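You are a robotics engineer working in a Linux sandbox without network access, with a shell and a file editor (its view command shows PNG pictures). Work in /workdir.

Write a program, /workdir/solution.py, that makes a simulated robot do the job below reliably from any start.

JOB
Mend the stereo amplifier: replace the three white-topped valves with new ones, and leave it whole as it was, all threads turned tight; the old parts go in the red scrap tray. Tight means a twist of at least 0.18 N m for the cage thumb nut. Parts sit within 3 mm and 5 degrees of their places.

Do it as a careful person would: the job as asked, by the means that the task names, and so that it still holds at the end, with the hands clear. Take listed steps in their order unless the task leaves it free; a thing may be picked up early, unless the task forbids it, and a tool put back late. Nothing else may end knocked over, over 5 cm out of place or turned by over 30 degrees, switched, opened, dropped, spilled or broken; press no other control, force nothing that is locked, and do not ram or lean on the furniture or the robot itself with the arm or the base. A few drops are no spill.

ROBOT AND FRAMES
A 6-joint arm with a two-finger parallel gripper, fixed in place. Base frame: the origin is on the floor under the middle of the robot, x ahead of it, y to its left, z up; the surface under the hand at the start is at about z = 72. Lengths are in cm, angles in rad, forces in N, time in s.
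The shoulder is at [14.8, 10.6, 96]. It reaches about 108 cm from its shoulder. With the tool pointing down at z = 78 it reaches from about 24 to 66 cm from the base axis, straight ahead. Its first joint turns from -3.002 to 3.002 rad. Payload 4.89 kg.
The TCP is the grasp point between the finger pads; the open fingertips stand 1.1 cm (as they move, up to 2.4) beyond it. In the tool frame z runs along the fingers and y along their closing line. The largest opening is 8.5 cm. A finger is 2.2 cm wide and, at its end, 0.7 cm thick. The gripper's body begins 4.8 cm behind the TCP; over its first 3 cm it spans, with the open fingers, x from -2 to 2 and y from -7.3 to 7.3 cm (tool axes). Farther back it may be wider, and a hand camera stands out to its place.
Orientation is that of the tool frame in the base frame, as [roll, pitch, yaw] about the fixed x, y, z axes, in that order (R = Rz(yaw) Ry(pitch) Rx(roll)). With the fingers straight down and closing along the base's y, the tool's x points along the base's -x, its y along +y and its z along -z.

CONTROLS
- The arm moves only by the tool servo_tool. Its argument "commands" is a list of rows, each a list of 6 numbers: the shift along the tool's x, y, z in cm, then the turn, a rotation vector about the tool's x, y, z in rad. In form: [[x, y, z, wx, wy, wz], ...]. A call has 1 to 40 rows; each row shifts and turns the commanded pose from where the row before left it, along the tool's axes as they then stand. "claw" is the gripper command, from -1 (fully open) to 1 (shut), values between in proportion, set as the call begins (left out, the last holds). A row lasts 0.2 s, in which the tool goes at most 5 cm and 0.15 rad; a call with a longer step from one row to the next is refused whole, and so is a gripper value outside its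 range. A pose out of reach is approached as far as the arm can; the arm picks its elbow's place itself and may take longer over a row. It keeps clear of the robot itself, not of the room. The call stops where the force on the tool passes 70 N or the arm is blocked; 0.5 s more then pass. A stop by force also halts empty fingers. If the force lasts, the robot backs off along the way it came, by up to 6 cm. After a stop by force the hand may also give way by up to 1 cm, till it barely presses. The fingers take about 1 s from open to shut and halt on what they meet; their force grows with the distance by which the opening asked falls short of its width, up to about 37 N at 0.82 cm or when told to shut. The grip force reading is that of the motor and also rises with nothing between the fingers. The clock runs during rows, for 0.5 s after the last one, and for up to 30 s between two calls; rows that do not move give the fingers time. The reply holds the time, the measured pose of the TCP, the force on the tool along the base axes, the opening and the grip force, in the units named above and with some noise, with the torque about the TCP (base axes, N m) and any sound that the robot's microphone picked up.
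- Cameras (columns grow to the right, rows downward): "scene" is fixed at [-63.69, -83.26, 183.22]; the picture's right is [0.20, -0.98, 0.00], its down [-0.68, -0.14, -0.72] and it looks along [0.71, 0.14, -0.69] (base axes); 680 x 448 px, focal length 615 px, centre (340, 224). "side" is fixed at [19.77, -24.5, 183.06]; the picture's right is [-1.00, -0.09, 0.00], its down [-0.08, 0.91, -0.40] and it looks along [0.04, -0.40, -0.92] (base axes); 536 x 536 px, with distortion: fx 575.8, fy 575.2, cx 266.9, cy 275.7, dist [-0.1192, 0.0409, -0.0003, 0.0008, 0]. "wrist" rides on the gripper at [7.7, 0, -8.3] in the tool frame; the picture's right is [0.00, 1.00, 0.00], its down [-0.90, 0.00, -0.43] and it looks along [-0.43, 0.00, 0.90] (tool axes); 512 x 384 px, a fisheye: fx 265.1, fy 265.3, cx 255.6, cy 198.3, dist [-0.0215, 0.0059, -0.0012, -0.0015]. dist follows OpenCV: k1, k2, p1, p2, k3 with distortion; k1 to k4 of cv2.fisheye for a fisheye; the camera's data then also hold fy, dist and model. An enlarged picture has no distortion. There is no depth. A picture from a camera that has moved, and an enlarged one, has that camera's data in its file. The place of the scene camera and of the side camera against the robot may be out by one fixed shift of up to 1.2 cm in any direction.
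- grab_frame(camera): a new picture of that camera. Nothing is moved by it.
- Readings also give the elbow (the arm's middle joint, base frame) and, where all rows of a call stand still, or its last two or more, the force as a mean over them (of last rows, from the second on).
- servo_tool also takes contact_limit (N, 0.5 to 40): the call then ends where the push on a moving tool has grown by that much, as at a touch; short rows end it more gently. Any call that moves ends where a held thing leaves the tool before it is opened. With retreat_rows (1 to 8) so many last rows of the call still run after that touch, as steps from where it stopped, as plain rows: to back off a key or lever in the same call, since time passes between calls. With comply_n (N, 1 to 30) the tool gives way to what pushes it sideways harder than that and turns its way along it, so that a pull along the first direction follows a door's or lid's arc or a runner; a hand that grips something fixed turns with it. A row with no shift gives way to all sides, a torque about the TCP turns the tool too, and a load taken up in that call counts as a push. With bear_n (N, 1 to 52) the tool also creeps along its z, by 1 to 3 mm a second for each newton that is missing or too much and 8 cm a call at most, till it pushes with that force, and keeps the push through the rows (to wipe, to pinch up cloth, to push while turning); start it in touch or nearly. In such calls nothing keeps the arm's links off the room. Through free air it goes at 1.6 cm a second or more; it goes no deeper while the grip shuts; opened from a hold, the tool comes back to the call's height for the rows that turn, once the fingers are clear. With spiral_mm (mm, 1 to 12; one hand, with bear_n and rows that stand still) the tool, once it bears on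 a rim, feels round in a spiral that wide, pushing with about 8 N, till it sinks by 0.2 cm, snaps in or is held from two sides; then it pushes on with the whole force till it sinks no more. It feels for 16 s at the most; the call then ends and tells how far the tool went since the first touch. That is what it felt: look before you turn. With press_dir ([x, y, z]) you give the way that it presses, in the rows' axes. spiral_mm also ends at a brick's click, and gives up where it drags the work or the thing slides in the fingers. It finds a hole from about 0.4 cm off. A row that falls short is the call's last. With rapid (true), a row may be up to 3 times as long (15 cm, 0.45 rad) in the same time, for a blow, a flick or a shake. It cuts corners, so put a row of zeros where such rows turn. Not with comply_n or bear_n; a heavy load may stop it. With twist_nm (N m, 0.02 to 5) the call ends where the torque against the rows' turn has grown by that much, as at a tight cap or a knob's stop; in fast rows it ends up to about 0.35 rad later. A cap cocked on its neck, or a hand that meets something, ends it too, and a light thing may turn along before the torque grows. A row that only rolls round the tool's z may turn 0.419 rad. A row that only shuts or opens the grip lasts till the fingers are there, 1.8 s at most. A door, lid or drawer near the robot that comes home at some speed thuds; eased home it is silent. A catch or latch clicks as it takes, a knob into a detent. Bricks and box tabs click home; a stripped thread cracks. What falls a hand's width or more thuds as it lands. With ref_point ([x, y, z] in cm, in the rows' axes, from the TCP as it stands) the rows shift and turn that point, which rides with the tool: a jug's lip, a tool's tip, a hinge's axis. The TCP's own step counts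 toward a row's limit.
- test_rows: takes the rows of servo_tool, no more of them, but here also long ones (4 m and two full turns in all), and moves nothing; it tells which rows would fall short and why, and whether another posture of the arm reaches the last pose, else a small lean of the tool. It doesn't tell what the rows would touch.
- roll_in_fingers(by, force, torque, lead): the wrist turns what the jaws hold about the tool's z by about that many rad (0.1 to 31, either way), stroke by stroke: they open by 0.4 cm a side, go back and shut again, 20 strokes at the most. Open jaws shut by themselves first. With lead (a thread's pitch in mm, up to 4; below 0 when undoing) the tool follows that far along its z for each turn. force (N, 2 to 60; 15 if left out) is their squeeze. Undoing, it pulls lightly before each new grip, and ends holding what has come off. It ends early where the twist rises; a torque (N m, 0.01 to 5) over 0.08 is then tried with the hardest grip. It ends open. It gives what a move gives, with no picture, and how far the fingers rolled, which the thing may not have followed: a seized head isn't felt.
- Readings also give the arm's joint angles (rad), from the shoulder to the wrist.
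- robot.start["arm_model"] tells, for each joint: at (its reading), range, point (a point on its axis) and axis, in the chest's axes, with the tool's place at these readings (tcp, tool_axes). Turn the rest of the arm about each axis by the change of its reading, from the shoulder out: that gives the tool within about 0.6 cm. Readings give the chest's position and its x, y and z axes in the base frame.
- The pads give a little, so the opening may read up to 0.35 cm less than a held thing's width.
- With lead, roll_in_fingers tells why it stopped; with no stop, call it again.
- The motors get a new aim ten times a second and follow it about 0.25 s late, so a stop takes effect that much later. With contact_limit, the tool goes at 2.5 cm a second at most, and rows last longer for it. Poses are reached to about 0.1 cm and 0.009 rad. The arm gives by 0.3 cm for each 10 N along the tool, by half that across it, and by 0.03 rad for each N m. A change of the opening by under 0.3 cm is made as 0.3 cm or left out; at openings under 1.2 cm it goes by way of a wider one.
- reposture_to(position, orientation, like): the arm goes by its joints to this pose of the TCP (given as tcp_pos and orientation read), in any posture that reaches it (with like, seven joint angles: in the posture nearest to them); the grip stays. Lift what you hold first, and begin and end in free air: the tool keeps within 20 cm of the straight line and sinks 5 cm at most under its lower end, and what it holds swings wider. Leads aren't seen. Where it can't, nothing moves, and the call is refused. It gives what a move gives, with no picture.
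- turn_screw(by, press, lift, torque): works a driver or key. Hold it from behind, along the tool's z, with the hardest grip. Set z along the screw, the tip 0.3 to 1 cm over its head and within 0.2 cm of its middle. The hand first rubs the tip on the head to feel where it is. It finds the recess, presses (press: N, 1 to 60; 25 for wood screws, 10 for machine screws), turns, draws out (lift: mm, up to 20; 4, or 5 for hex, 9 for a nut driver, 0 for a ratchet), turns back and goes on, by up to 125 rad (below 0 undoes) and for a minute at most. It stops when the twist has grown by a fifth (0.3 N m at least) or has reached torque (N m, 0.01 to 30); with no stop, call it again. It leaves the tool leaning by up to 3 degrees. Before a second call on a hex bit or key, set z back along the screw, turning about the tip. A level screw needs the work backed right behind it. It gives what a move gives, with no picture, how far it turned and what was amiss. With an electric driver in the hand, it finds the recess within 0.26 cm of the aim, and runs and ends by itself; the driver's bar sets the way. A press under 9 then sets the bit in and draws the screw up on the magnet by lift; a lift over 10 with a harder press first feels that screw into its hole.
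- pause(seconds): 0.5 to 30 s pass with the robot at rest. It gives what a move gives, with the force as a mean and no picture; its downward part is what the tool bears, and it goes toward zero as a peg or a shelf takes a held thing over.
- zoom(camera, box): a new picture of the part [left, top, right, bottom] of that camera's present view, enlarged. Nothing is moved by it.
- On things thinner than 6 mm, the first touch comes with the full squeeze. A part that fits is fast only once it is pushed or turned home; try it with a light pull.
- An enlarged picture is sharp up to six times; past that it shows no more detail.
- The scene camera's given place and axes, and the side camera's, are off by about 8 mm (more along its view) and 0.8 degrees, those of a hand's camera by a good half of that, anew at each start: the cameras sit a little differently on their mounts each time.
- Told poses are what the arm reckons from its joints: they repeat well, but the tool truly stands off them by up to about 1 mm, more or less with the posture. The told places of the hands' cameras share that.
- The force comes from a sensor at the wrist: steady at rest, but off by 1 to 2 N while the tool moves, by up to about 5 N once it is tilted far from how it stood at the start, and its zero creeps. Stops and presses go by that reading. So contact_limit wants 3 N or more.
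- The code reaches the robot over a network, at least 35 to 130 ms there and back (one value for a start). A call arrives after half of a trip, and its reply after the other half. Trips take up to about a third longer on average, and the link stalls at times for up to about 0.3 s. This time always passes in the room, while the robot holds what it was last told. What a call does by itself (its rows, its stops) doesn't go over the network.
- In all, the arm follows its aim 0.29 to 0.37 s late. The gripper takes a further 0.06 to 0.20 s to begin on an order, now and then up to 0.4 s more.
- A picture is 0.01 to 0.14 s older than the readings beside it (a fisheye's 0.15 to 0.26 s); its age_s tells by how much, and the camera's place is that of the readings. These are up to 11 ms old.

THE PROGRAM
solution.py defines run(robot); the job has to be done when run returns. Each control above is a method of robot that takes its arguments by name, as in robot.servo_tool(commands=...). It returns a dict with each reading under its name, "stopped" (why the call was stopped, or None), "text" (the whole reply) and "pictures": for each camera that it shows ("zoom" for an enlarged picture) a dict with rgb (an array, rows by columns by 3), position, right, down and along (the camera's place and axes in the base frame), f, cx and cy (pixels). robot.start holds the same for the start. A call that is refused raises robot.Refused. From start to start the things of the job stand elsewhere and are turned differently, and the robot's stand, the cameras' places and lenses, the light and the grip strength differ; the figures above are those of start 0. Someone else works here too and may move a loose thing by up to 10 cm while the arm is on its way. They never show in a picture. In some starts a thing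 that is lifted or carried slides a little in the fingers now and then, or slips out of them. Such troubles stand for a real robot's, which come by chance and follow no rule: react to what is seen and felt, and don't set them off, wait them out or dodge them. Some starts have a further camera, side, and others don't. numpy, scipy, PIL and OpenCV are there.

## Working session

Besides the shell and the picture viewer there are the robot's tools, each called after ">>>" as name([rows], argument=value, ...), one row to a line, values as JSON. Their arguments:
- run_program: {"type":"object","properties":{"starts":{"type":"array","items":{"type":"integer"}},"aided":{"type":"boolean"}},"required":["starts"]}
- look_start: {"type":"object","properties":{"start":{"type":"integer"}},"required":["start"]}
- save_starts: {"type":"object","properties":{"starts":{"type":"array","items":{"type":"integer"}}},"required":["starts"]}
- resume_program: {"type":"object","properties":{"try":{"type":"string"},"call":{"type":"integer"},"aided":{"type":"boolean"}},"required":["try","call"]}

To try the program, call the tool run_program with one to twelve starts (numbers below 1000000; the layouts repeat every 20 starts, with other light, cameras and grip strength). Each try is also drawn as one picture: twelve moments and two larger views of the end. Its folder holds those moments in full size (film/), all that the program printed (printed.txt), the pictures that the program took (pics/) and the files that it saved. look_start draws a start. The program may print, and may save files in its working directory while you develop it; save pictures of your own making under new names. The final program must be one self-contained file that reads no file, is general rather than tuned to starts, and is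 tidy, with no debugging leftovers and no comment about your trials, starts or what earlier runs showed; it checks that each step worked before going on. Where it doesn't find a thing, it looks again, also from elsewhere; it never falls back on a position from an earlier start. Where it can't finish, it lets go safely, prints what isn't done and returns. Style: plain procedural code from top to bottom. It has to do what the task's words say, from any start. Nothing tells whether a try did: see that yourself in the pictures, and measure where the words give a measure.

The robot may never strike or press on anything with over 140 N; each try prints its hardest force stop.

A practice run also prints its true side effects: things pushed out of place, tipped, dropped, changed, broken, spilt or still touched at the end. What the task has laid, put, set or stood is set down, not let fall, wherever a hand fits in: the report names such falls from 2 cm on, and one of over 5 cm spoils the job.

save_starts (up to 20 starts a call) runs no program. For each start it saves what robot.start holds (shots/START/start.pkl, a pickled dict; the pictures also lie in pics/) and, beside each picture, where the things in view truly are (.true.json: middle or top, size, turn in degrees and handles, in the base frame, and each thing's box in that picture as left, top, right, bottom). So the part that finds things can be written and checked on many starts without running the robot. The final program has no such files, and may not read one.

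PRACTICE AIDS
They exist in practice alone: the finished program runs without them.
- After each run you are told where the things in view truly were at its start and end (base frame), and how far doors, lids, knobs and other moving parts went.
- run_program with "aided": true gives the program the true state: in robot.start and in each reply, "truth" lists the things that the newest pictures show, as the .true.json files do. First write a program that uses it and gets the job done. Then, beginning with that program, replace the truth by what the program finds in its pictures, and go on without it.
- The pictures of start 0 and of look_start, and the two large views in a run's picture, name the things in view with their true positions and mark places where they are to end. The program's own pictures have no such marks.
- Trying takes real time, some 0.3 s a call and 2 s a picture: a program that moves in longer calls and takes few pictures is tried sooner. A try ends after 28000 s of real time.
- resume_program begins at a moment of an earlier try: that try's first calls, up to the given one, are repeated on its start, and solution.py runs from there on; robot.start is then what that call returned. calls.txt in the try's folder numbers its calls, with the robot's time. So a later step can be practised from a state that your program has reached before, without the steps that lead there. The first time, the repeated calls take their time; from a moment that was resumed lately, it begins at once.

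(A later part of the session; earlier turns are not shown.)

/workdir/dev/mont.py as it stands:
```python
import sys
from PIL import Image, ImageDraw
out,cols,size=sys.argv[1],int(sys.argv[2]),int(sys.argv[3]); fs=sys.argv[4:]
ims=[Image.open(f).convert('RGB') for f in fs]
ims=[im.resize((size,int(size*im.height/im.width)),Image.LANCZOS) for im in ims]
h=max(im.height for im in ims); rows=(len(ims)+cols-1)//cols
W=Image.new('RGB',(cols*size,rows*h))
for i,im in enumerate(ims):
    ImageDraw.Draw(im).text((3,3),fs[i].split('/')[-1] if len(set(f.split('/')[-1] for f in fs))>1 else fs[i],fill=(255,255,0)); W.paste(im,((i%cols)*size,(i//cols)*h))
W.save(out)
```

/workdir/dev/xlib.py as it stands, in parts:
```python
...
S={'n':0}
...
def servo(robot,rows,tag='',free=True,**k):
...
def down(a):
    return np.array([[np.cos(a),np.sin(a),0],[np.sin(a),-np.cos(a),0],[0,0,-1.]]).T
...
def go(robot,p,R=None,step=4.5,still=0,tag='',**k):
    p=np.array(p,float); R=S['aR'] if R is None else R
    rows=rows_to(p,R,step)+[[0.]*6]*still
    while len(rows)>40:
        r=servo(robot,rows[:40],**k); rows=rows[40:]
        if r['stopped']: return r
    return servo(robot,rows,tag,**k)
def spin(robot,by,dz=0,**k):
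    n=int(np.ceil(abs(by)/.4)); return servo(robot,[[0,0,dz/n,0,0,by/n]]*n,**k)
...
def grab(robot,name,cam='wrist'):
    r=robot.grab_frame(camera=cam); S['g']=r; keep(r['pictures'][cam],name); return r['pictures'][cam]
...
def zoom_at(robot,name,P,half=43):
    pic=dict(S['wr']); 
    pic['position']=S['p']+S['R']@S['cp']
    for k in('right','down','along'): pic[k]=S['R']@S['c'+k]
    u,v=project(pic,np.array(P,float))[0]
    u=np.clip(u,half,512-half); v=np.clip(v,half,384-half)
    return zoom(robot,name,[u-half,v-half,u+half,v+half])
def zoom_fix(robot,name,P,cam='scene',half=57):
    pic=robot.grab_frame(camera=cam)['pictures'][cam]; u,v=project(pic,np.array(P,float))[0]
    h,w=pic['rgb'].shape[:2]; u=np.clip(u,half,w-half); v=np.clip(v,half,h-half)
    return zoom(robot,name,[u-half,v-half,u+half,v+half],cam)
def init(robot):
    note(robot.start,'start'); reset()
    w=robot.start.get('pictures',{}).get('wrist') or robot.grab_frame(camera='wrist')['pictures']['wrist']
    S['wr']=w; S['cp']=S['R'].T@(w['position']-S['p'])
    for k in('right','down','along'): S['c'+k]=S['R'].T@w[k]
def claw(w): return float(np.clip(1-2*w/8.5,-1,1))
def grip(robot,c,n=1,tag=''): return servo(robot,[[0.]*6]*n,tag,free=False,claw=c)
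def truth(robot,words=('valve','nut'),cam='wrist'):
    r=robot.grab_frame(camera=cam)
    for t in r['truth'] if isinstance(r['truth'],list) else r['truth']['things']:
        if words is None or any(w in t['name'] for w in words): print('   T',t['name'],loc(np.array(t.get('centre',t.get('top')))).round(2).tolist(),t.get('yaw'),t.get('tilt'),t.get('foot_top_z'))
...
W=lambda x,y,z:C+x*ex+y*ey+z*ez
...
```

```bash
cd /workdir; d=$(ls -d runs/* | tail -1); cat $d/printed.txt | head -30 | cut -c1-230;  cd $d; python3 ../../dev/mont.py ../../v/a.png 2 512 c0a.png c1.png
```

```text
start 0.0 p [-49.79, 0.88, 109.79] tilt [-0.002, 0.002] F [0.1, -0.2, 0.0] T [0.03, 0.01, 0.0] w 8.5 0.1 q6 -0.695
at 7.7 p [-10.82, -0.01, 92.44] tilt [0.002, 0.0] F [-0.6, -0.1, -0.1] T [0.03, -0.09, 0.0] w 4.2 0.2 q6 2.599
grip 9.1 p [-10.8, -0.01, 92.43] tilt [0.002, 0.0] F [-1.2, -2.3, -0.3] T [0.15, -0.07, 0.02] w 2.8 37.3 q6 2.599 mean force: [-0.99, -1.0, -0.02]
turn 12.4 p [-10.78, -0.02, 92.48] tilt [0.001, 0.002] F [-0.4, -0.3, -0.9] T [0.02, -0.09, -0.04] w 2.8 36.8 q6 -2.601
pull 13.7 p [-10.78, -0.02, 92.48] tilt [0.001, 0.002] F [-0.7, -0.8, -9.8] T [0.05, -0.07, 0.03] w 2.8 36.3 q6 -2.599 mean force: [-0.38, -1.16, -9.02]
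   T cage thumb nut [-10.8, 0.04, 90.7] 163.0 0 [90.0, 91.4]
   T cage thumb nut [10.76, -0.03, 90.6] -135.0 0 [89.9, 91.3]
grip 20.2 p [-10.8, -0.03, 92.53] tilt [-0.0, 0.003] F [-0.9, -0.5, -0.5] T [0.11, -0.16, -0.02] w 2.8 36.5 q6 2.597 mean force: [-1.02, -0.35, -0.63]
turn 23.4 p [-10.81, -0.02, 92.61] tilt [0.001, 0.002] F [0.4, -0.5, -0.8] T [0.07, 0.06, -0.03] w 2.8 36.1 q6 -2.602
pull 24.7 p [-10.81, -0.02, 92.61] tilt [0.001, 0.002] F [0.0, -1.0, -9.8] T [0.09, 0.04, 0.02] w 2.8 37.5 q6 -2.602 mean force: [0.1, -1.3, -8.65]
grip 31.5 p [-10.81, 0.01, 92.66] tilt [0.001, 0.001] F [-0.3, -0.2, -0.5] T [0.07, -0.1, -0.02] w 2.8 36.5 q6 2.599 mean force: [-0.53, -0.29, -0.73]
turn 34.8 p [-10.8, -0.05, 92.77] tilt [0.0, 0.002] F [0.4, -0.9, 0.0] T [0.09, 0.04, -0.02] w 2.8 36.7 q6 -2.604
pull 36.0 p [-10.79, -0.04, 92.77] tilt [-0.001, 0.002] F [-0.4, -0.7, -9.1] T [0.04, -0.01, 0.02] w 2.8 36.2 q6 -2.602 mean force: [-0.08, -1.41, -8.1]
grip 42.5 p [-10.82, -0.06, 92.76] tilt [0.001, 0.001] F [0.4, 0.9, 0.1] T [-0.07, 0.0, 0.0] w 2.8 37.2 q6 2.599 mean force: [0.15, 0.5, -0.12]
turn 46.6 p [-10.81, -0.04, 92.84] tilt [-0.0, 0.0] F [-0.6, -0.9, -3.2] T [0.08, -0.06, 0.03] w 2.8 37.3 q6 -2.602
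pull 47.9 p [-10.82, -0.03, 92.84] tilt [0.0, -0.0] F [-0.9, -0.5, -9.3] T [0.09, -0.05, 0.02] w 2.8 37.3 q6 -2.602 mean force: [-0.77, -0.96, -8.94]
   T cage thumb nut [-10.8, 0.04, 90.9] -23.0 0 [90.2, 91.6]
   T cage thumb nut [10.76, -0.03, 90.6] -135.0 0 [89.9, 91.3]
grip 56.5 p [-10.8, -0.04, 92.94] tilt [0.004, 0.001] F [-1.1, 0.0, -0.7] T [0.0, -0.14, 0.0] w 2.76 36.9 q6 2.595 mean force: [-0.94, 0.17, -0.96]
turn 59.7 p [-10.81, -0.02, 93.03] tilt [0.001, 0.002] F [-1.0, -0.1, 0.0] T [0.02, -0.13, -0.03] w 2.76 37.1 q6 -2.602
pull 61.0 p [-10.81, -0.01, 93.03] tilt [-0.002, 0.004] F [-1.1, -0.7, -9.1] T [0.04, -0.08, 0.03] w 2.76 36.8 q6 -2.601 mean force: [-0.78, -1.22, -8.03]
grip 67.6 p [-10.81, 0.01, 93.06] tilt [0.001, 0.001] F [-1.6, -0.9, -0.5] T [0.02, -0.12, 0.01] w 2.76 36.6 q6 2.602 mean force: [-1.22, -0.62, -0.57]
turn 70.9 p [-10.79, -0.03, 93.12] tilt [0.0, 0.002] F [-0.2, -0.7, -3.0] T [0.05, -0.06, -0.03] w 2.76 36.1 q6 -2.601
pull 72.1 p [-10.79, -0.03, 93.12] tilt [0.0, 0.002] F [-0.5, -0.3, -9.1] T [0.01, -0.05, 0.02] w 2.76 36.9 q6 -2.601 mean force: [-0.41, -0.73, -8.56]
grip 78.8 p [-10.81, -0.04, 93.23] tilt [0.001, 0.001] F [-0.6, -0.5, -0.4] T [0.09, -0.14, -0.01] w 2.76 36.3 q6 2.602 mean force: [-0.95, -0.42, -0.6]
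turn 82.1 p [-10.78, -0.05, 93.3] tilt [0.001, -0.001] F [-1.0, -0.5, -0.2] T [0.12, -0.1, -0.03] w 2.73 37.0 q6 -2.602
pull 83.4 p [-10.78, -0.05, 93.31] tilt [0.002, -0.001] F [-1.0, -1.3, -6.5] T [0.15, -0.11, 0.02] w 2.73 36.7 q6 -2.604 mean force: [-0.9, -1.45, -5.82]
   T cage thumb nut [-10.8, 0.04, 91.2] 148.0 0 [90.5, 91.9]
   T cage thumb nut [10.76, -0.03, 90.6] -135.0 0 [89.9, 91.3]
grip 90.1 p [-10.8, -0.06, 93.32] tilt [-0.001, 0.002] F [0.0, 0.1, -0.5] T [0.02, -0.04, -0.03] w 2.73 37.2 q6 2.597 mean force: [0.0, -0.14, -0.53]
```

View /workdir/v/a.png

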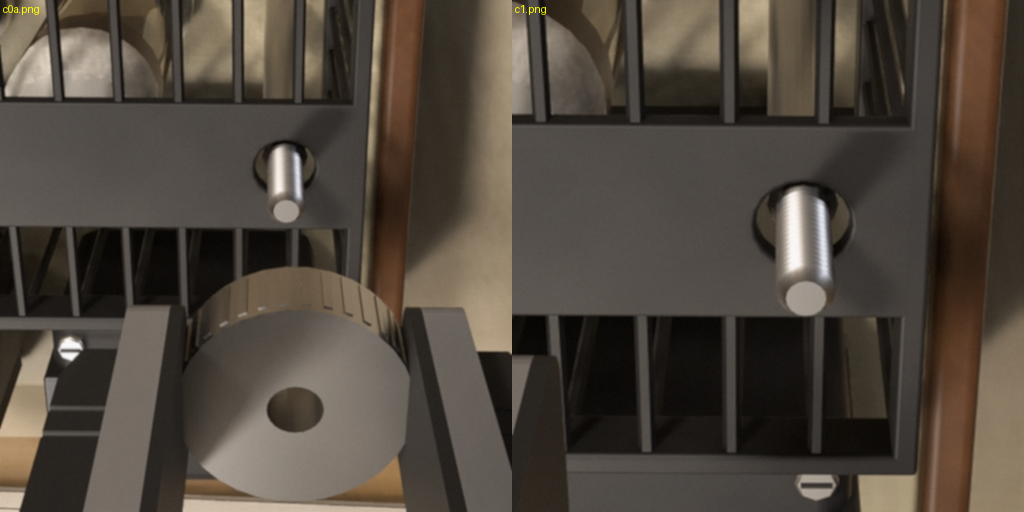

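```bash
cd /workdir; cat > dev/e5.py <<'E'
def unscrew(robot,x,name):
    go(robot,W(x,0,100),down(a-np.pi/2),claw=claw(4.2))
    q=S['r']['joint angles'][-1]
    spin(robot,2.75-q)
    go(robot,W(x,0,92.4),still=1,tag='at')
    for i in range(18):
        grip(robot,1)
        spin(robot,-5.5,-.0875,free=False,tag='turn')
        f0=S['r']['force'][2]; z0=S['p'][2]
        r=servo(robot,[[0,0,-.25,0,0,0],[0]*6,[0]*6],'pull',free=False)
        if r['force'][2]-f0>-2.5 : break
        servo(robot,[[0,0,.25,0,0,0]],free=False)
        grip(robot,claw(3.8))
        spin(robot,5.5,S['ap'][2]-(92.4+.0875*(i+1)),tag='back')
    servo(robot,[[0,0,-.5,0,0,0]]*8,'lift',contact_limit=6)
    spin(robot,q-S['r']['joint angles'][-1])
def run(robot):
    init(robot)
    go(robot,W(-10.8,0,100),down(a-np.pi/2))
    unscrew(robot,10.8,'c0')
    go(robot,W(10.8,0,100),down(a-np.pi/2))
    go(robot,W(-26,-6,100))
    go(robot,W(-26,-6,78.5))
    go(robot,W(-26,-6,76.5),step=.1,contact_limit=4,tag='put')
    grip(robot,claw(4.2)); go(robot,W(-26,-6,100)); truth(robot,('nut',))
    go(robot,W(0,0,100),down(a+np.pi),still=2,tag='over')
    go(robot,W(0,0,93.2),still=1,tag='at'); grab(robot,'d0')
    grip(robot,1,2,'grip'); grab(robot,'d1')
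    go(robot,W(0,0,95.2),step=.3,contact_limit=12,still=3,tag='lift')
    go(robot,W(0,0,107),step=.5,contact_limit=8,still=3,tag='lift')
    grab(robot,'d2'); truth(robot,('cage',)); zoom_fix(robot,'d2s',W(0,0,92),half=90)
    go(robot,W(28.5,-5,107),step=2)
    go(robot,W(28.5,-5,89),step=2)
    go(robot,W(28.5,-5,87),step=.1,contact_limit=5,tag='put')
    grip(robot,claw(5)); go(robot,W(28.5,-5,102)); truth(robot,('cage',))
    go(robot,W(0,0,100),down(a-np.pi/2)); grab(robot,'d3'); zoom_at(robot,'d3z',W(0,0,85),110)
    go(robot,W(-6.9,0,96),down(a+np.pi)); grab(robot,'d4')
    go(robot,W(-6.9,0,87.5),step=.5,contact_limit=5,tag='at'); grab(robot,'d5'); zoom_fix(robot,'d5s',W(-6.9,0,86))
    grip(robot,1,2,'grip')
    for i in range(10):
        servo(robot,[[0,0,-.1,0,0,0]]*2+[[0]*6]*2,'pull',free=False)
    truth(robot,('white',))
    go(robot,W(-6.9,0,97),step=.5,contact_limit=8,tag='up'); truth(robot,('white',))
    grab(robot,'d6'); zoom_fix(robot,'d6s',W(-6.9,0,92)); zoom_at(robot,'d6z',W(-6.9,0,89),70)
    go(robot,W(-3,0,97)); zoom_at(robot,'d7z',W(-6.9,0,80),43)
E
cat dev/xlib.py dev/e5.py > solution.py
```

```text
(no output)
```

>>> resume_program(try="005_start0", call=64, aided=true)

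```text
start 0: the program ran to its end; ended at 269 s after 99 calls; force stops 0; side effects: va worn is still touched; picture: runs/006_start0/film.png
truly, at the start (base frame, cm): valve cage middle [22.6, -60.8, 86.4], turned -135.0 degrees; mirror-topped valve middle [55.2, -44.5, 79.6], turned -135.0 degrees; mirror-topped valve middle [51.3, -48.4, 79.6], turned -135.0 degrees; mirror-topped valve middle [21.0, -62.4, 84.4], turned -135.0 degrees; mirror-topped valve middle [47.4, -52.3, 79.6], turned -135.0 degrees; cage thumb nut middle [30.3, -53.2, 90.6], turned -135.0 degrees; cage thumb nut middle [15.0, -68.4, 90.6], turned -135.0 degrees; white-topped valve middle [27.5, -55.9, 84.4], turned -135.0 degrees; white-topped valve middle [24.3, -59.2, 84.4], turned -135.0 degrees; white-topped valve middle [17.8, -65.7, 84.4], turned -135.0 degrees; scrap top [9.6, -90.2, 75.2], turned -135.0 degrees; blue lead plug middle [68.4, -33.4, 72.7], turned 137.0 degrees; teal band t-shirt middle [69.3, -8.4, 75.1], its own corners (two of the hem, then the upper outer ends) [[64.6, -13.2, 72.2], [68.4, -8.8, 72.1], [78.6, -12.9, 72.1], [60.2, -6.9, 72.1]], the middle of its top edge [77.1, -1.9, 72.2], 21% lying open; blue lead plug middle [73.3, -38.4, 72.7], turned -46.0 degrees; blue jack lead middle [81.7, -25.2, 72.4]
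truly, at the end (base frame, cm): valve cage middle [-1.0, -77.5, 81.2], turned -135.0 degrees; mirror-topped valve middle [55.2, -44.5, 79.6], turned -135.0 degrees; mirror-topped valve middle [51.3, -48.4, 79.6], turned -135.0 degrees; mirror-topped valve middle [21.0, -62.4, 84.4], turned -135.0 degrees; mirror-topped valve middle [47.4, -52.3, 79.6], turned -135.0 degrees; cage thumb nut middle [32.6, -42.5, 75.5], turned -29.0 degrees; cage thumb nut middle [36.9, -38.3, 75.5], turned 165.0 degrees; white-topped valve middle [24.8, -58.7, 93.8], turned -135.0 degrees; white-topped valve middle [24.3, -59.2, 84.4], turned -135.0 degrees; white-topped valve middle [17.8, -65.7, 84.4], turned -135.0 degrees; scrap top [9.6, -90.2, 75.2], turned -135.0 degrees; stereo amplifier middle [25.1, -63.3, 83.1], turned -135.0 degrees; beige repair board middle [24.8, -62.9, 74.0], turned -135.0 degrees; leaflet middle [48.1, -82.7, 85.3], turned -137.0 degrees; red scrap tray middle [9.6, -90.2, 76.5], turned -135.0 degrees
s much 
   T valve cage [28.51, -4.91, 81.2] -135.0 0 [74.8, 87.6]
   T cage thumb nut [-20.0, -5.9, 75.5] -29.0 0 [74.8, 76.2]
   T cage thumb nut [-26.01, -5.83, 75.5] 165.0 0 [74.8, 76.2]
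at 247.4 p [-6.96, 0.08, 87.51] tilt [-0.003, -0.002] F [-0.1, -0.2, -0.8] T [0.03, 0.0, 0.0] w 5.0 0.1 q6 0.934
grip 249.3 p [-6.96, 0.06, 87.52] tilt [-0.004, -0.002] F [-1.9, 0.9, 0.2] T [0.05, -0.06, 0.0] w 3.08 37.0 q6 0.934 mean force: [-1.36, 0.45, 0.0]
pull 250.7 p [-6.96, 0.06, 87.52] tilt [-0.004, -0.002] F [-1.1, -0.3, -3.3] T [0.09, -0.08, -0.01] w 3.08 36.7 q6 0.934 mean force: [-0.99, -0.28, -3.01]
pull 252.2 p [-6.95, 0.05, 87.53] tilt [-0.004, -0.002] F [-1.2, -0.2, -9.4] T [0.06, -0.09, 0.0] w 3.08 36.7 q6 0.934 mean force: [-1.03, -0.37, -9.01]
pull 253.6 p [-6.95, 0.04, 87.71] tilt [-0.004, -0.002] F [-0.7, 0.0, -11.7] T [0.05, -0.04, -0.01] w 3.08 37.3 q6 0.934 mean force: [-0.83, 0.08, -11.67]
pull 255.1 p [-6.94, 0.03, 88.3] tilt [-0.004, -0.002] F [-0.6, 0.0, 0.1] T [0.12, -0.05, 0.0] w 3.08 37.1 q6 0.934 mean force: [-0.35, 0.1, -0.11] heard: pop
pull 256.6 p [-6.95, 0.01, 88.46] tilt [-0.003, -0.002] F [-0.3, 0.1, -1.0] T [-0.01, -0.04, 0.0] w 3.08 36.7 q6 0.934 mean force: [-0.33, 0.15, -1.06]
pull 258.0 p [-6.94, 0.03, 88.7] tilt [-0.003, -0.002] F [-0.6, 0.2, -1.3] T [-0.03, -0.08, -0.02] w 3.08 36.5 q6 0.934 mean force: [-0.45, 0.08, -1.14]
pull 259.5 p [-6.94, 0.01, 88.9] tilt [-0.003, -0.002] F [0.0, -0.4, -0.6] T [0.06, -0.01, -0.03] w 3.08 36.8 q6 0.934 mean force: [-0.2, -0.31, -0.81]
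pull 260.9 p [-6.95, 0.04, 89.08] tilt [-0.003, -0.002] F [-0.1, 0.1, -1.1] T [0.0, 0.0, -0.01] w 3.08 37.2 q6 0.934 mean force: [-0.19, 0.03, -1.06]
pull 262.4 p [-6.94, 0.01, 89.29] tilt [-0.003, -0.002] F [-0.4, -0.5, -1.1] T [0.07, -0.06, -0.02] w 3.08 36.9 q6 0.934 mean force: [-0.45, -0.52, -1.15]
pull 263.9 p [-6.96, 0.0, 89.49] tilt [-0.003, -0.002] F [0.1, -0.3, -1.1] T [0.05, 0.02, -0.01] w 3.08 36.9 q6 0.934 mean force: [0.05, -0.46, -0.82]
   T white-topped valve [-6.92, 0.11, 86.3] -135.0 1 [82.0, 90.6]
   T white-topped valve [-2.32, 0.04, 84.4] -135.0 0 [80.1, 88.6]
   T white-topped valve [6.87, 0.04, 84.4] -135.0 0 [80.1, 88.6]
up 267.8 p [-6.94, 0.02, 97.08] tilt [-0.003, -0.002] F [-0.9, -0.8, -1.2] T [0.12, -0.12, -0.01] w 3.08 36.7 q6 0.932
   T white-topped valve [-6.84, 0.04, 93.9] -135.0 1 [89.6, 98.1]
   T white-topped valve [-2.32, 0.04, 84.4] -135.0 0 [80.1, 88.6]
   T white-topped valve [6.87, 0.04, 84.4] -135.0 0 [80.1, 88.6]
```

```bash
cd /workdir; d=$(ls -d runs/* | tail -1); echo $d; cat $d/printed.txt | head -30 | cut -c1-200;  cd $d; python3 ../../dev/mont.py ../../v/a.png 4 480 d[0-9].png d*[sz].png
```

```text
runs/006_start0
start 110.0 p [-10.78, -0.06, 95.9] tilt [-0.002, 0.001] F [-0.5, -0.3, -1.0] T [0.04, -0.06, -0.01] w 4.2 0.1 q6 -0.59 5.77 times; it has an f, cx and cy of its own
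at 116.7 p [10.83, 0.01, 92.43] tilt [-0.001, -0.0] F [-0.8, 0.1, -0.8] T [-0.01, -0.11, -0.02] w 4.2 0.1 q6 2.752
turn 121.6 p [10.85, -0.02, 92.53] tilt [0.001, -0.0] F [-2.7, -0.7, -1.1] T [0.03, 0.02, -0.03] w 2.8 36.5 q6 -2.754
pull 122.9 p [10.85, -0.02, 92.53] tilt [0.001, -0.0] F [-3.2, -2.4, -7.1] T [0.03, 0.03, 0.0] w 2.8 36.6 q6 -2.754 mean force: [-3.22, -2.15, -6.55]
back 128.4 p [10.81, 0.02, 92.52] tilt [0.005, -0.004] F [-1.2, -0.4, -1.1] T [0.06, -0.17, -0.01] w 3.74 0.2 q6 2.752
turn 133.4 p [10.86, -0.01, 92.63] tilt [0.001, -0.002] F [-3.2, -0.1, -2.7] T [-0.01, 0.03, -0.03] w 2.73 36.4 q6 -2.752
pull 134.6 p [10.86, -0.01, 92.63] tilt [0.001, -0.002] F [-3.4, -1.2, -7.0] T [-0.07, 0.0, -0.03] w 2.73 36.6 q6 -2.754 mean force: [-3.2, -1.22, -6.89]
back 140.7 p [10.78, 0.06, 92.7] tilt [0.003, -0.003] F [-1.0, -0.6, -1.0] T [0.1, -0.15, 0.01] w 3.81 0.1 q6 2.751
turn 145.7 p [10.88, -0.0, 92.78] tilt [-0.001, 0.002] F [-2.9, -1.2, -0.1] T [0.03, -0.03, -0.03] w 2.8 36.5 q6 -2.751
pull 146.9 p [10.88, -0.0, 92.78] tilt [0.001, 0.002] F [-3.9, -2.0, -6.2] T [-0.03, -0.09, -0.03] w 2.8 36.5 q6 -2.751 mean force: [-3.67, -1.96, -6.04]
back 152.6 p [10.76, 0.03, 92.78] tilt [0.003, -0.005] F [0.2, 0.0, -0.3] T [0.0, 0.02, -0.02] w 3.74 0.2 q6 2.754
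turn 157.3 p [10.83, 0.01, 92.89] tilt [-0.002, -0.001] F [-2.6, -1.3, -0.3] T [-0.01, 0.03, -0.05] w 2.73 36.4 q6 -2.751
pull 158.6 p [10.83, 0.01, 92.89] tilt [-0.001, 0.001] F [-3.3, -2.0, -4.4] T [-0.03, 0.0, -0.04] w 2.73 36.5 q6 -2.751 mean force: [-3.27, -1.94, -4.59]
back 163.9 p [10.75, 0.06, 92.95] tilt [0.0, -0.005] F [-0.5, -0.6, -0.6] T [0.08, -0.08, 0.0] w 3.85 0.0 q6 2.752
turn 168.7 p [10.85, -0.01, 93.05] tilt [-0.001, 0.001] F [-2.9, -0.7, -3.6] T [0.04, 0.06, -0.03] w 2.8 36.2 q6 -2.751
pull 169.9 p [10.85, -0.01, 93.05] tilt [-0.001, 0.001] F [-2.9, -2.0, -7.7] T [0.0, 0.08, -0.03] w 2.8 36.7 q6 -2.752 mean force: [-2.94, -1.96, -7.67]
back 175.9 p [10.79, 0.04, 92.97] tilt [0.002, -0.001] F [-0.3, -0.6, -0.1] T [0.08, -0.02, -0.01] w 3.74 0.1 q6 2.758
turn 180.7 p [10.83, -0.01, 93.09] tilt [-0.001, 0.0] F [-3.2, -0.5, 0.0] T [0.02, -0.03, -0.04] w 2.73 36.8 q6 -2.751
pull 181.9 p [10.83, -0.01, 93.1] tilt [-0.001, 0.001] F [-3.6, -1.9, -6.4] T [-0.04, -0.02, -0.03] w 2.73 36.3 q6 -2.751 mean force: [-3.72, -1.74, -5.9]
back 187.3 p [10.78, 0.01, 93.09] tilt [0.001, -0.005] F [-0.5, -0.9, -1.0] T [0.13, -0.07, -0.01] w 3.81 0.1 q6 2.758
turn 192.0 p [10.81, -0.02, 93.23] tilt [0.003, -0.002] F [-0.7, -0.7, -0.5] T [0.09, 0.01, -0.01] w 2.8 36.7 q6 -2.751
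pull 193.3 p [10.8, 0.01, 93.42] tilt [0.006, -0.001] F [0.1, -0.7, -1.1] T [0.1, 0.03, -0.02] w 2.8 36.8 q6 -2.749 mean force: [0.14, -0.63, -1.05]
lift 195.6 p [10.78, 0.01, 97.46] tilt [0.006, -0.001] F [-0.1, -0.8, -1.5] T [0.12, -0.02, -0.02] w 2.8 36.5 q6 -2.749
put 205.5 p [-26.0, -5.9, 77.51] tilt [0.002, -0.001] F [-1.0, -0.1, -0.4] T [0.0, -0.13, 0.0] w 2.8 37.1 q6 -0.384 stopped in row 13: the force on the tool changed by as much 
   T cage thumb nut [-20.0, -5.9, 75.5] -29.0 0 [74.8, 76.2]
   T cage thumb nut [-26.01, -5.83, 75.5] 165.0 0 [74.8, 76.2]
over 211.9 p [-0.04, -0.01, 100.01] tilt [0.007, -0.004] F [-0.3, 0.0, -0.7] T [0.0, -0.03, -0.01] w 4.17 0.1 q6 0.838 mean force: [-0.48, -0.38, -0.71]
at 213.2 p [-0.03, 0.01, 93.16] tilt [0.007, -0.004] F [-0.1, -0.4, -0.8] T [0.07, 0.0, 0.0] w 4.17 0.0 q6 0.838
grip 215.1 p [-0.03, -0.0, 93.16] tilt [0.007, -0.004] F [-0.4, 0.3, -0.7] T [0.07, 0.02, 0.01] w 1.4 36.9 q6 0.838 mean force: [-0.25, -0.03, -0.7]
lift 217.9 p [-0.04, -0.02, 95.2] tilt [0.007, -0.004] F [-0.4, -0.3, -2.3] T [0.04, -0.06, -0.03] w 1.4 37.2 q6 0.838 mean force: [-0.28, -0.24, -2.44]
```

View /workdir/v/a.png

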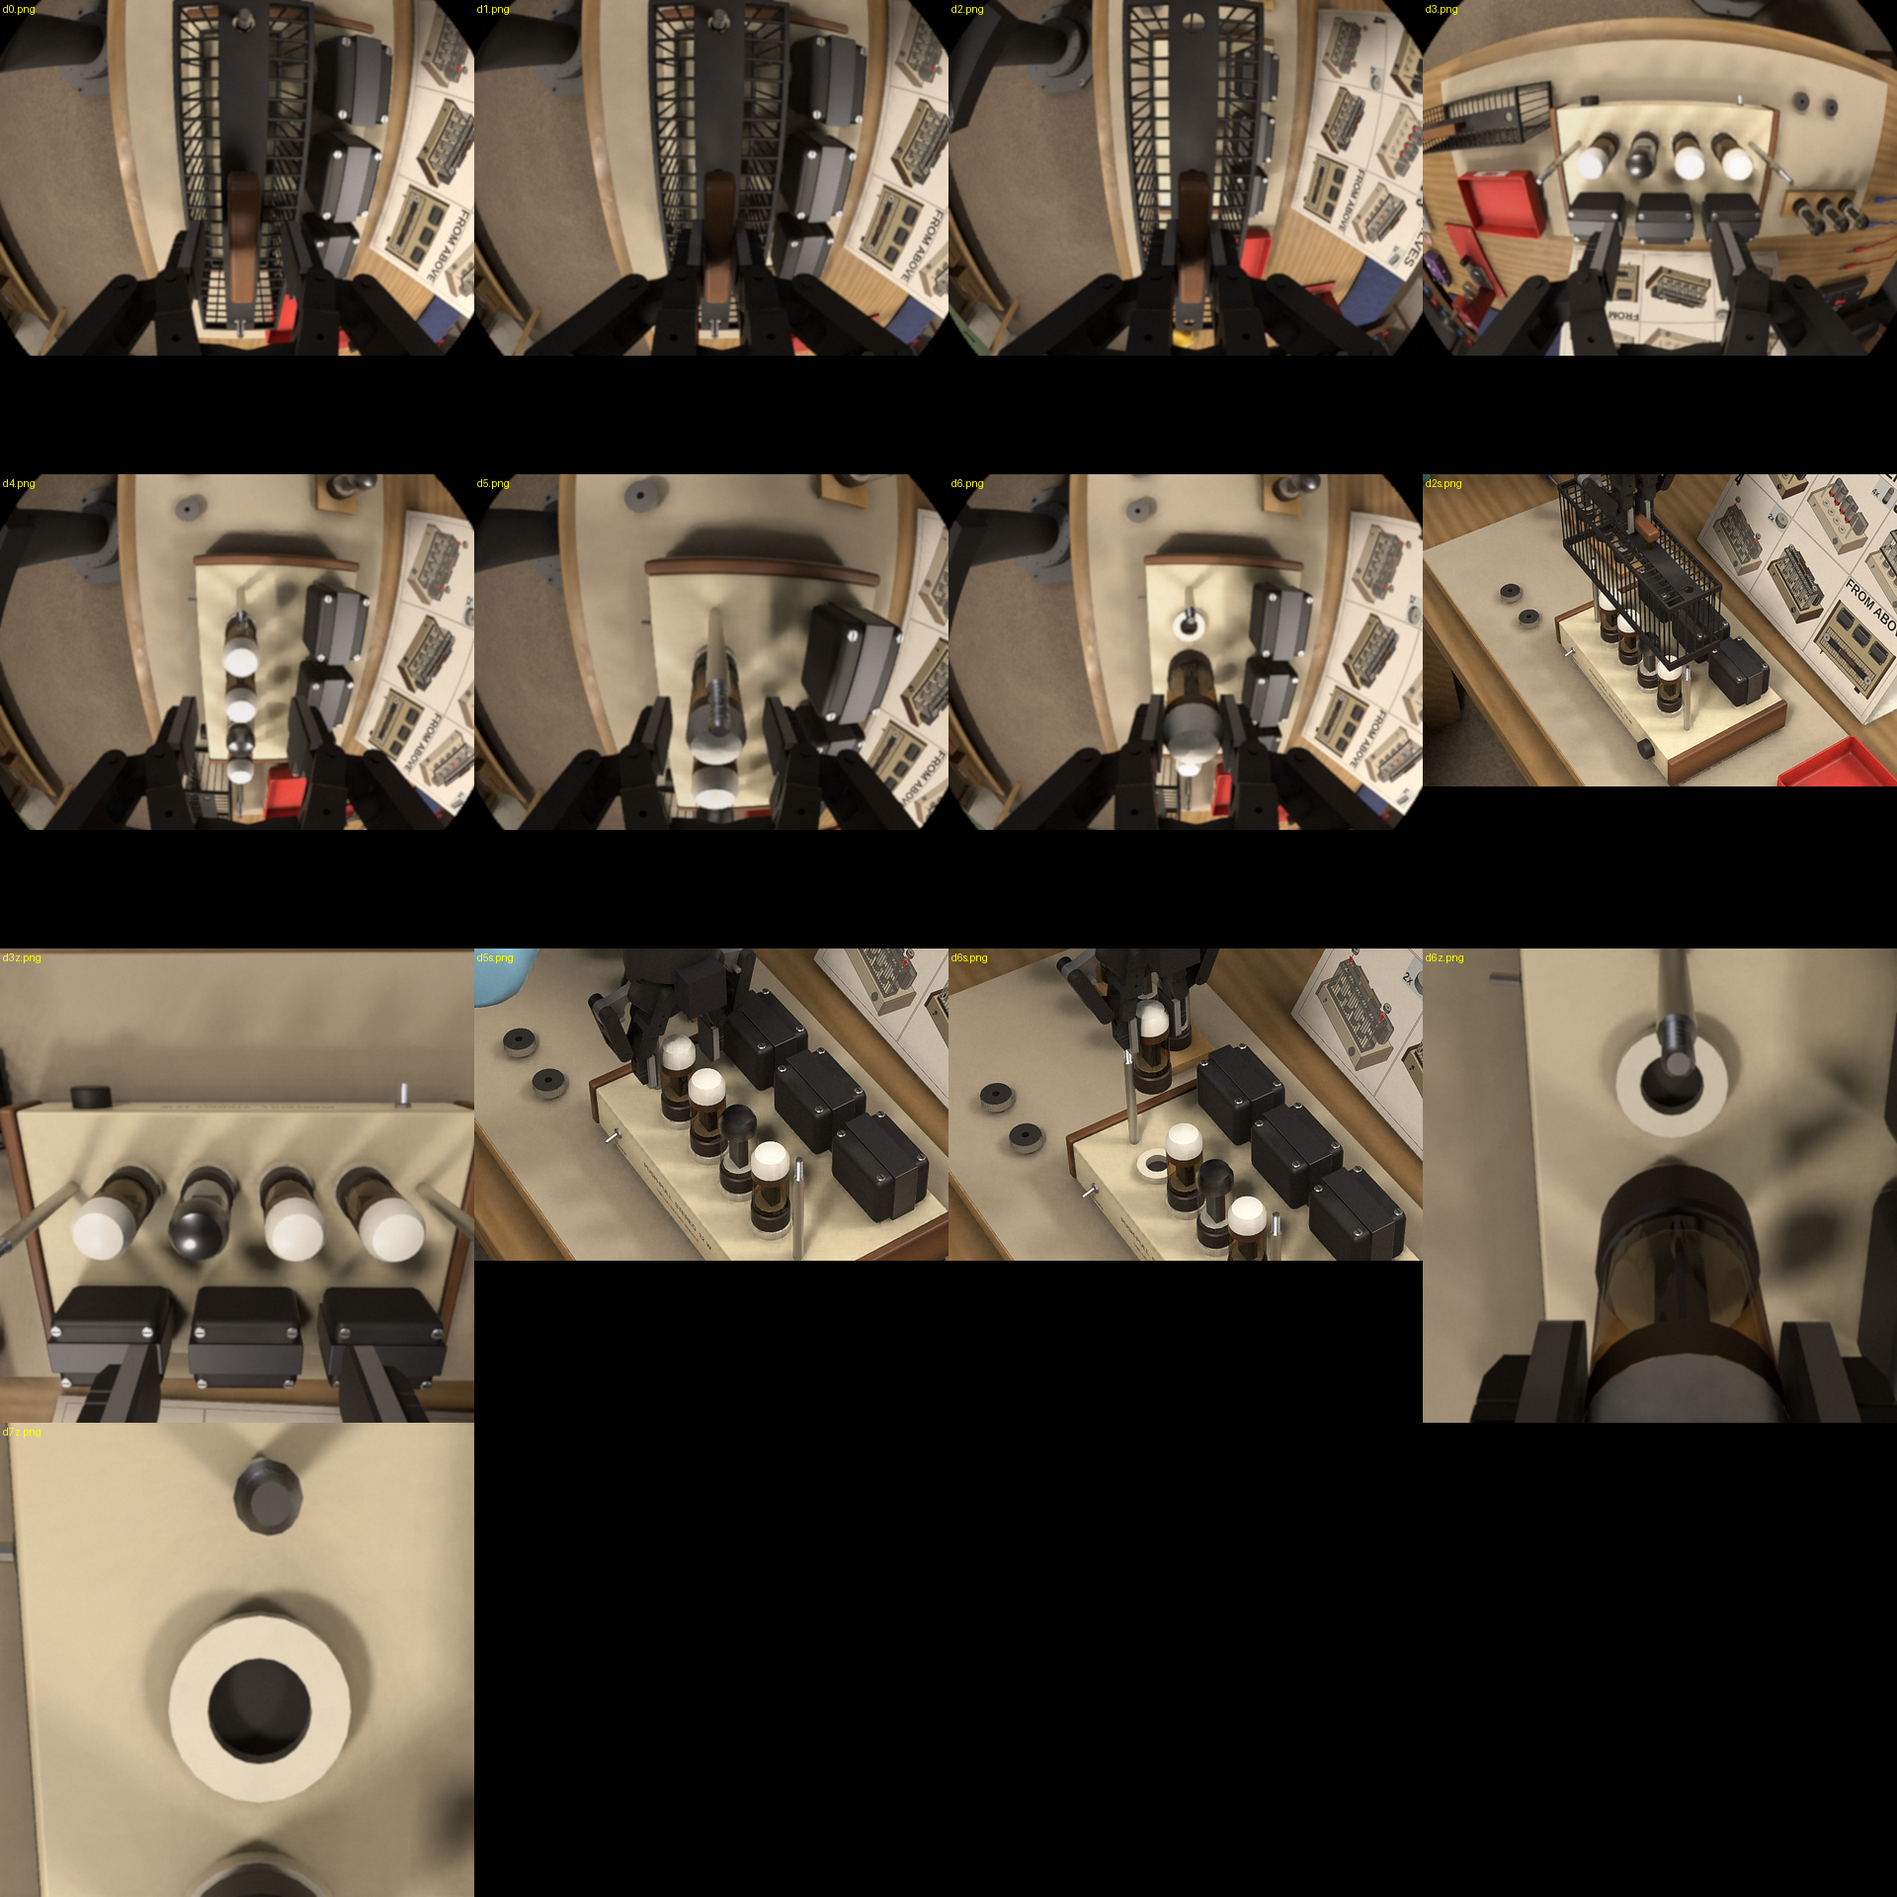

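```bash
cd /workdir; cat > dev/kin.py <<'E'
import pickle, json, glob, numpy as np
from scipy.spatial.transform import Rotation as Rot
from scipy.optimize import least_squares
def load(s):
    d=pickle.load(open(f'/workdir/shots/{s}/start.pkl','rb'))
    T=[t for f in glob.glob(f'/workdir/shots/{s}/pics/*.true.json') for t in json.load(open(f))['things']]
    cage=[t for t in T if t['name']=='valve cage'][0]
    a=np.radians(cage['yaw']); B=Rot.from_euler('z',a).as_matrix(); C=np.array([*cage['centre'][:2],0])
    return d,C,B
def fk(m,q):
    R=np.eye(3); t=np.zeros(3); pts=[]
    for i in range(7):
        p=np.array(m['point'][i]); pts.append(R@p+t+[0,0,96])
        Ri=Rot.from_rotvec(np.array(m['axis'][i])*(q[i]-m['at'][i])).as_matrix()
        t=t+R@(p-Ri@p); R=R@Ri
    return R@np.array(m['tcp'])+t+[0,0,96], R@np.array(m['tool_axes']).T, np.array(pts)
def ik(m,p,R,q0):
    def f(q):
        a,b,_=fk(m,q); return np.r_[a-p,30*Rot.from_matrix(b@R.T).as_rotvec(),q[2]]
    r=least_squares(f,q0); return r.x,np.abs(r.fun).max()
def down(a): return np.array([[np.cos(a),np.sin(a),0],[np.sin(a),-np.cos(a),0],[0,0,-1.]]).T
if __name__=='__main__':
  np.set_printoptions(precision=2,suppress=True,linewidth=200)
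  for s in (0,1,2,4,6,8,12,15,17,18):
    d,C,B=load(s); m=d['arm_model']
    print(s,'base local',B.T@(np.array([6,0,0])-C))
    for x in (25,35):
        tilt=np.radians(55)
        Rl=Rot.from_euler('x',tilt).as_matrix()@down(np.pi/2)
        foot=np.array([x,16,75.9]); p=foot-7.4*Rl[:,2]
        q0=np.array([np.arctan2(*(C+B@p)[1::-1])-.2,.6,0,1.2,1.2,1.57,0])
        q,e=ik(m,C+B@p,B@Rl,q0); pts=(fk(m,q)[2]-C)@B
        print('   ',x,q,round(e,2),'w1',pts[4],'w2',pts[5],'w3',pts[6])
    for nm,p,ang in (('valve',[6.9,0,87.5],np.pi),('valve',[6.9,0,87.5],0),('nut',[10.8,0,105],-np.pi/2),('cage',[-28,-4,107],np.pi)):
        p=np.array(p); q0=np.array([np.arctan2(*(C+B@p)[1::-1])-.2,.4,0,1.2,1.6,1.57,0])
        q,e=ik(m,C+B@p,B@down(ang),q0); print('   ',nm,round(ang,1),q[[0,3,6]],round(e,2),end=';')
    print()
E
python3 dev/kin.py; tail -5 runs/006_start0/calls.txt; grep -n "grab_frame" runs/006_start0/calls.txt | tail -12 | tr '\n' ' '
```

```text
0 base local [-31.25 -54.73   0.  ]
    25 [-1.87  1.03 -0.    1.39  3.01  0.76  2.31] 0.0 w1 [ 23.56 -25.    88.48] w2 [ 17.63 -13.77  88.48] w3 [25.  -1.7 88.3]
    35 [-1.93  1.17  0.    1.05  2.76  0.73  2.24] 0.0 w1 [ 32.41 -25.    88.94] w2 [ 27.16 -13.45  88.94] w3 [35.  -1.7 88.3]
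    valve 3.1 [-1.6   1.58  0.76] 0.0;    valve 0 [-1.6   1.58 -2.38] 0.0;    nut -1.6 [-1.64  1.24 -0.85] 0.0;    cage 3.1 [-1.12  1.75  1.24] 0.0;
1 base local [-16.26 -49.78   0.  ]
    25 [-1.82  0.85  0.    1.88  3.35  0.79  2.37] 0.0 w1 [ 24.48 -24.94  88.15] w2 [ 18.04 -14.01  88.15] w3 [25.   -1.71 88.29]
    35 [-1.9   0.92  0.    1.65  3.13  0.74  2.27] 0.0 w1 [ 32.95 -25.02  88.72] w2 [ 27.39 -13.61  88.72] w3 [35.   -1.71 88.29]
    valve 3.1 [-1.47  1.95  0.89] 0.0;    valve 0 [-1.47  1.95 -2.25] 0.0;    nut -1.6 [-1.52  1.63 -0.74] 0.0;    cage 3.1 [-0.82  1.83  1.53] 0.0;
2 base local [-31.18 -59.75   0.  ]
    25 [-1.81  1.1   0.    1.25  2.98  0.8   2.39] 0.0 w1 [ 24.73 -24.92  88.06] w2 [ 18.13 -14.06  88.06] w3 [25.   -1.7  88.28]
    35 [-1.87  1.25  0.    0.89  2.72  0.76  2.31] 0.0 w1 [ 33.52 -25.01  88.49] w2 [ 27.61 -13.76  88.49] w3 [35.   -1.7  88.28]
    valve 3.1 [-1.54  1.43  0.81] 0.0;    valve 0 [-1.54  1.43 -2.33] 0.0;    nut -1.6 [-1.58  1.08 -0.8 ] 0.0;    cage 3.1 [-1.08  1.62  1.27] 0.0;
4 base local [-21.28 -59.75   0.  ]
    25 [-1.73  1.    0.    1.51  3.2   0.84  2.47] 0.0 w1 [ 26.2  -24.68  87.61] w2 [ 18.77 -14.38  87.61] w3 [25.   -1.7  88.29]
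    35 [-1.81  1.1   0.    1.24  2.98  0.8   2.38] 0.0 w1 [ 34.73 -24.92  88.07] w2 [ 28.14 -14.06  88.07] w3 [35.   -1.7  88.29]
    valve 3.1 [-1.43  1.6   0.93] 0.0;    valve 0 [-1.43  1.6  -2.22] 0.0;    nut -1.6 [-1.48  1.28 -0.69] 0.0;    cage 3.1 [-0.91  1.61  1.45] 0.0;
6 base local [-21.28 -44.76   0.  ]
    25 [-1.94  0.83  0.    1.88  3.23  0.72  2.22] 0.0 w1 [ 22.15 -25.    89.05] w2 [ 17.07 -13.36  89.05] w3 [25.01 -1.7  88.29]
    35 [-2.01  0.91  0.    1.62  3.    0.69  2.14] 0.0 w1 [ 30.95 -24.9   89.61] w2 [ 26.59 -12.97  89.61] w3 [35.01 -1.7  88.29]
    valve 3.1 [-1.6   2.    0.75] 0.0;    valve 0 [-1.6   2.01 -2.39] 0.0;    nut -1.6 [-1.65  1.68 -0.87] 0.0;    cage 3.1 [-0.95  1.96  1.4 ] 0.0;
8 base local [-21.21 -64.77   0.  ]
    25 [-1.67  1.06 -0.    1.36  3.15  0.88  2.53] 0.0 w1 [ 27.24 -24.43  87.33] w2 [ 19.23 -14.58  87.34] w3 [25.  -1.7 88.3]
    35 [-1.75  1.17  0.    1.08  2.93  0.83  2.45] 0.0 w1 [ 35.77 -24.76  87.74] w2 [ 28.59 -14.29  87.74] w3 [35.  -1.7 88.3]
    valve 3.1 [-1.39  1.44  0.97] 0.0;    valve 0 [-1.39  1.44 -2.17] 0.0;    nut -1.6 [-1.43  1.11 -0.65] 0.0;    cage 3.1 [-0.9   1.46  1.46] 0.0;
12 base local [-31.25 -49.78   0.  ]
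    25 [-1.93  0.97 -0.    1.51  3.01  0.73  2.23] 0.0 w1 [ 22.32 -25.01  89.  ] w2 [ 17.12 -13.41  89.  ] w3 [25.  -1.7 88.3]
    35 [-1.99  1.1   0.    1.19  2.77  0.7   2.16] 0.0 w1 [ 31.27 -24.94  89.47] w2 [ 26.7  -13.08  89.47] w3 [35.  -1.7 88.3]
    valve 3.1 [-1.65  1.71  0.7 ] 0.0;    valve 0 [-1.65  1.71 -2.44] 0.0;    nut -1.6 [-1.69  1.37 -0.91] 0.0;    cage 3.1 [-1.15  1.86  1.2 ] 0.0;
15 base local [-17.75 -59.75   0.  ]
    25 [-0.13  0.97  0.    1.59  3.27  0.86  2.5 ] 0.0 w1 [ 26.78 -24.54  87.45] w2 [ 19.04 -14.49  87.44] w3 [25.01 -1.7  88.29]
    35 [-0.21  1.06 -0.    1.34  3.06  0.81  2.41] 0.0 w1 [ 35.22 -24.85  87.9 ] w2 [ 28.35 -14.17  87.9 ] w3 [35.01 -1.7  88.29]
    valve 3.1 [0.19 1.65 0.97] 0.0;    valve 0 [ 0.19  1.65 -2.17] 0.0;    nut -1.6 [ 0.14  1.34 -0.65] 0.0;    cage 3.1 [0.73 1.59 1.51] 0.0;
17 base local [-31.18 -44.76   0.  ]
    25 [-2.    0.91  0.    1.63  3.    0.69  2.14] 0.0 w1 [ 20.94 -24.91  89.61] w2 [ 16.57 -12.98  89.61] w3 [25.   -1.7  88.29]
    35 [-2.05  1.04 -0.    1.32  2.76  0.67  2.07] 0.0 w1 [ 30.04 -24.77  90.09] w2 [ 26.23 -12.65  90.09] w3 [35.   -1.7  88.29]
    valve 3.1 [-1.72  1.83  0.64] 0.0;    valve 0 [-1.72  1.83 -2.51] 0.0;    nut -1.6 [-1.76  1.5  -0.97] 0.0;    cage 3.1 [-1.2   1.97  1.16] 0.0;
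18 base local [-16.19 -44.76   0.  ]
    25 [-1.9   0.8  -0.    2.    3.35  0.74  2.27] 0.0 w1 [ 22.9  -25.02  88.74] w2 [ 17.36 -13.59  88.74] w3 [24.99 -1.69 88.3 ]
    35 [-1.98  0.87  0.    1.76  3.12  0.71  2.18] 0.0 w1 [ 31.49 -24.96  89.35] w2 [ 26.79 -13.17  89.35] w3 [34.99 -1.69 88.3 ]
    valve 3.1 [-1.53  2.08  0.83] 0.0;    valve 0 [-1.53  2.07 -2.32] 0.0;    nut -1.6 [-1.59  1.75 -0.8 ] 0.0;    cage 3.1 [-0.82  1.94  1.53] 0.0;
159 268.0 s grab_frame
160 268.1 s zoom
161 268.1 s zoom
162 269.1 s servo_tool
163 269.1 s zoom
125:125 224.0 s grab_frame 126:126 224.1 s grab_frame 127:127 224.1 s grab_frame 134:134 237.0 s grab_frame 136:136 240.1 s grab_frame 139:139 243.3 s grab_frame 141:141 247.4 s grab_frame 142:142 247.5 s grab_frame 155:155 263.9 s grab_frame 157:157 267.9 s grab_frame 158:158 267.9 s grab_frame 159:159 268.0 s grab_frame 
```

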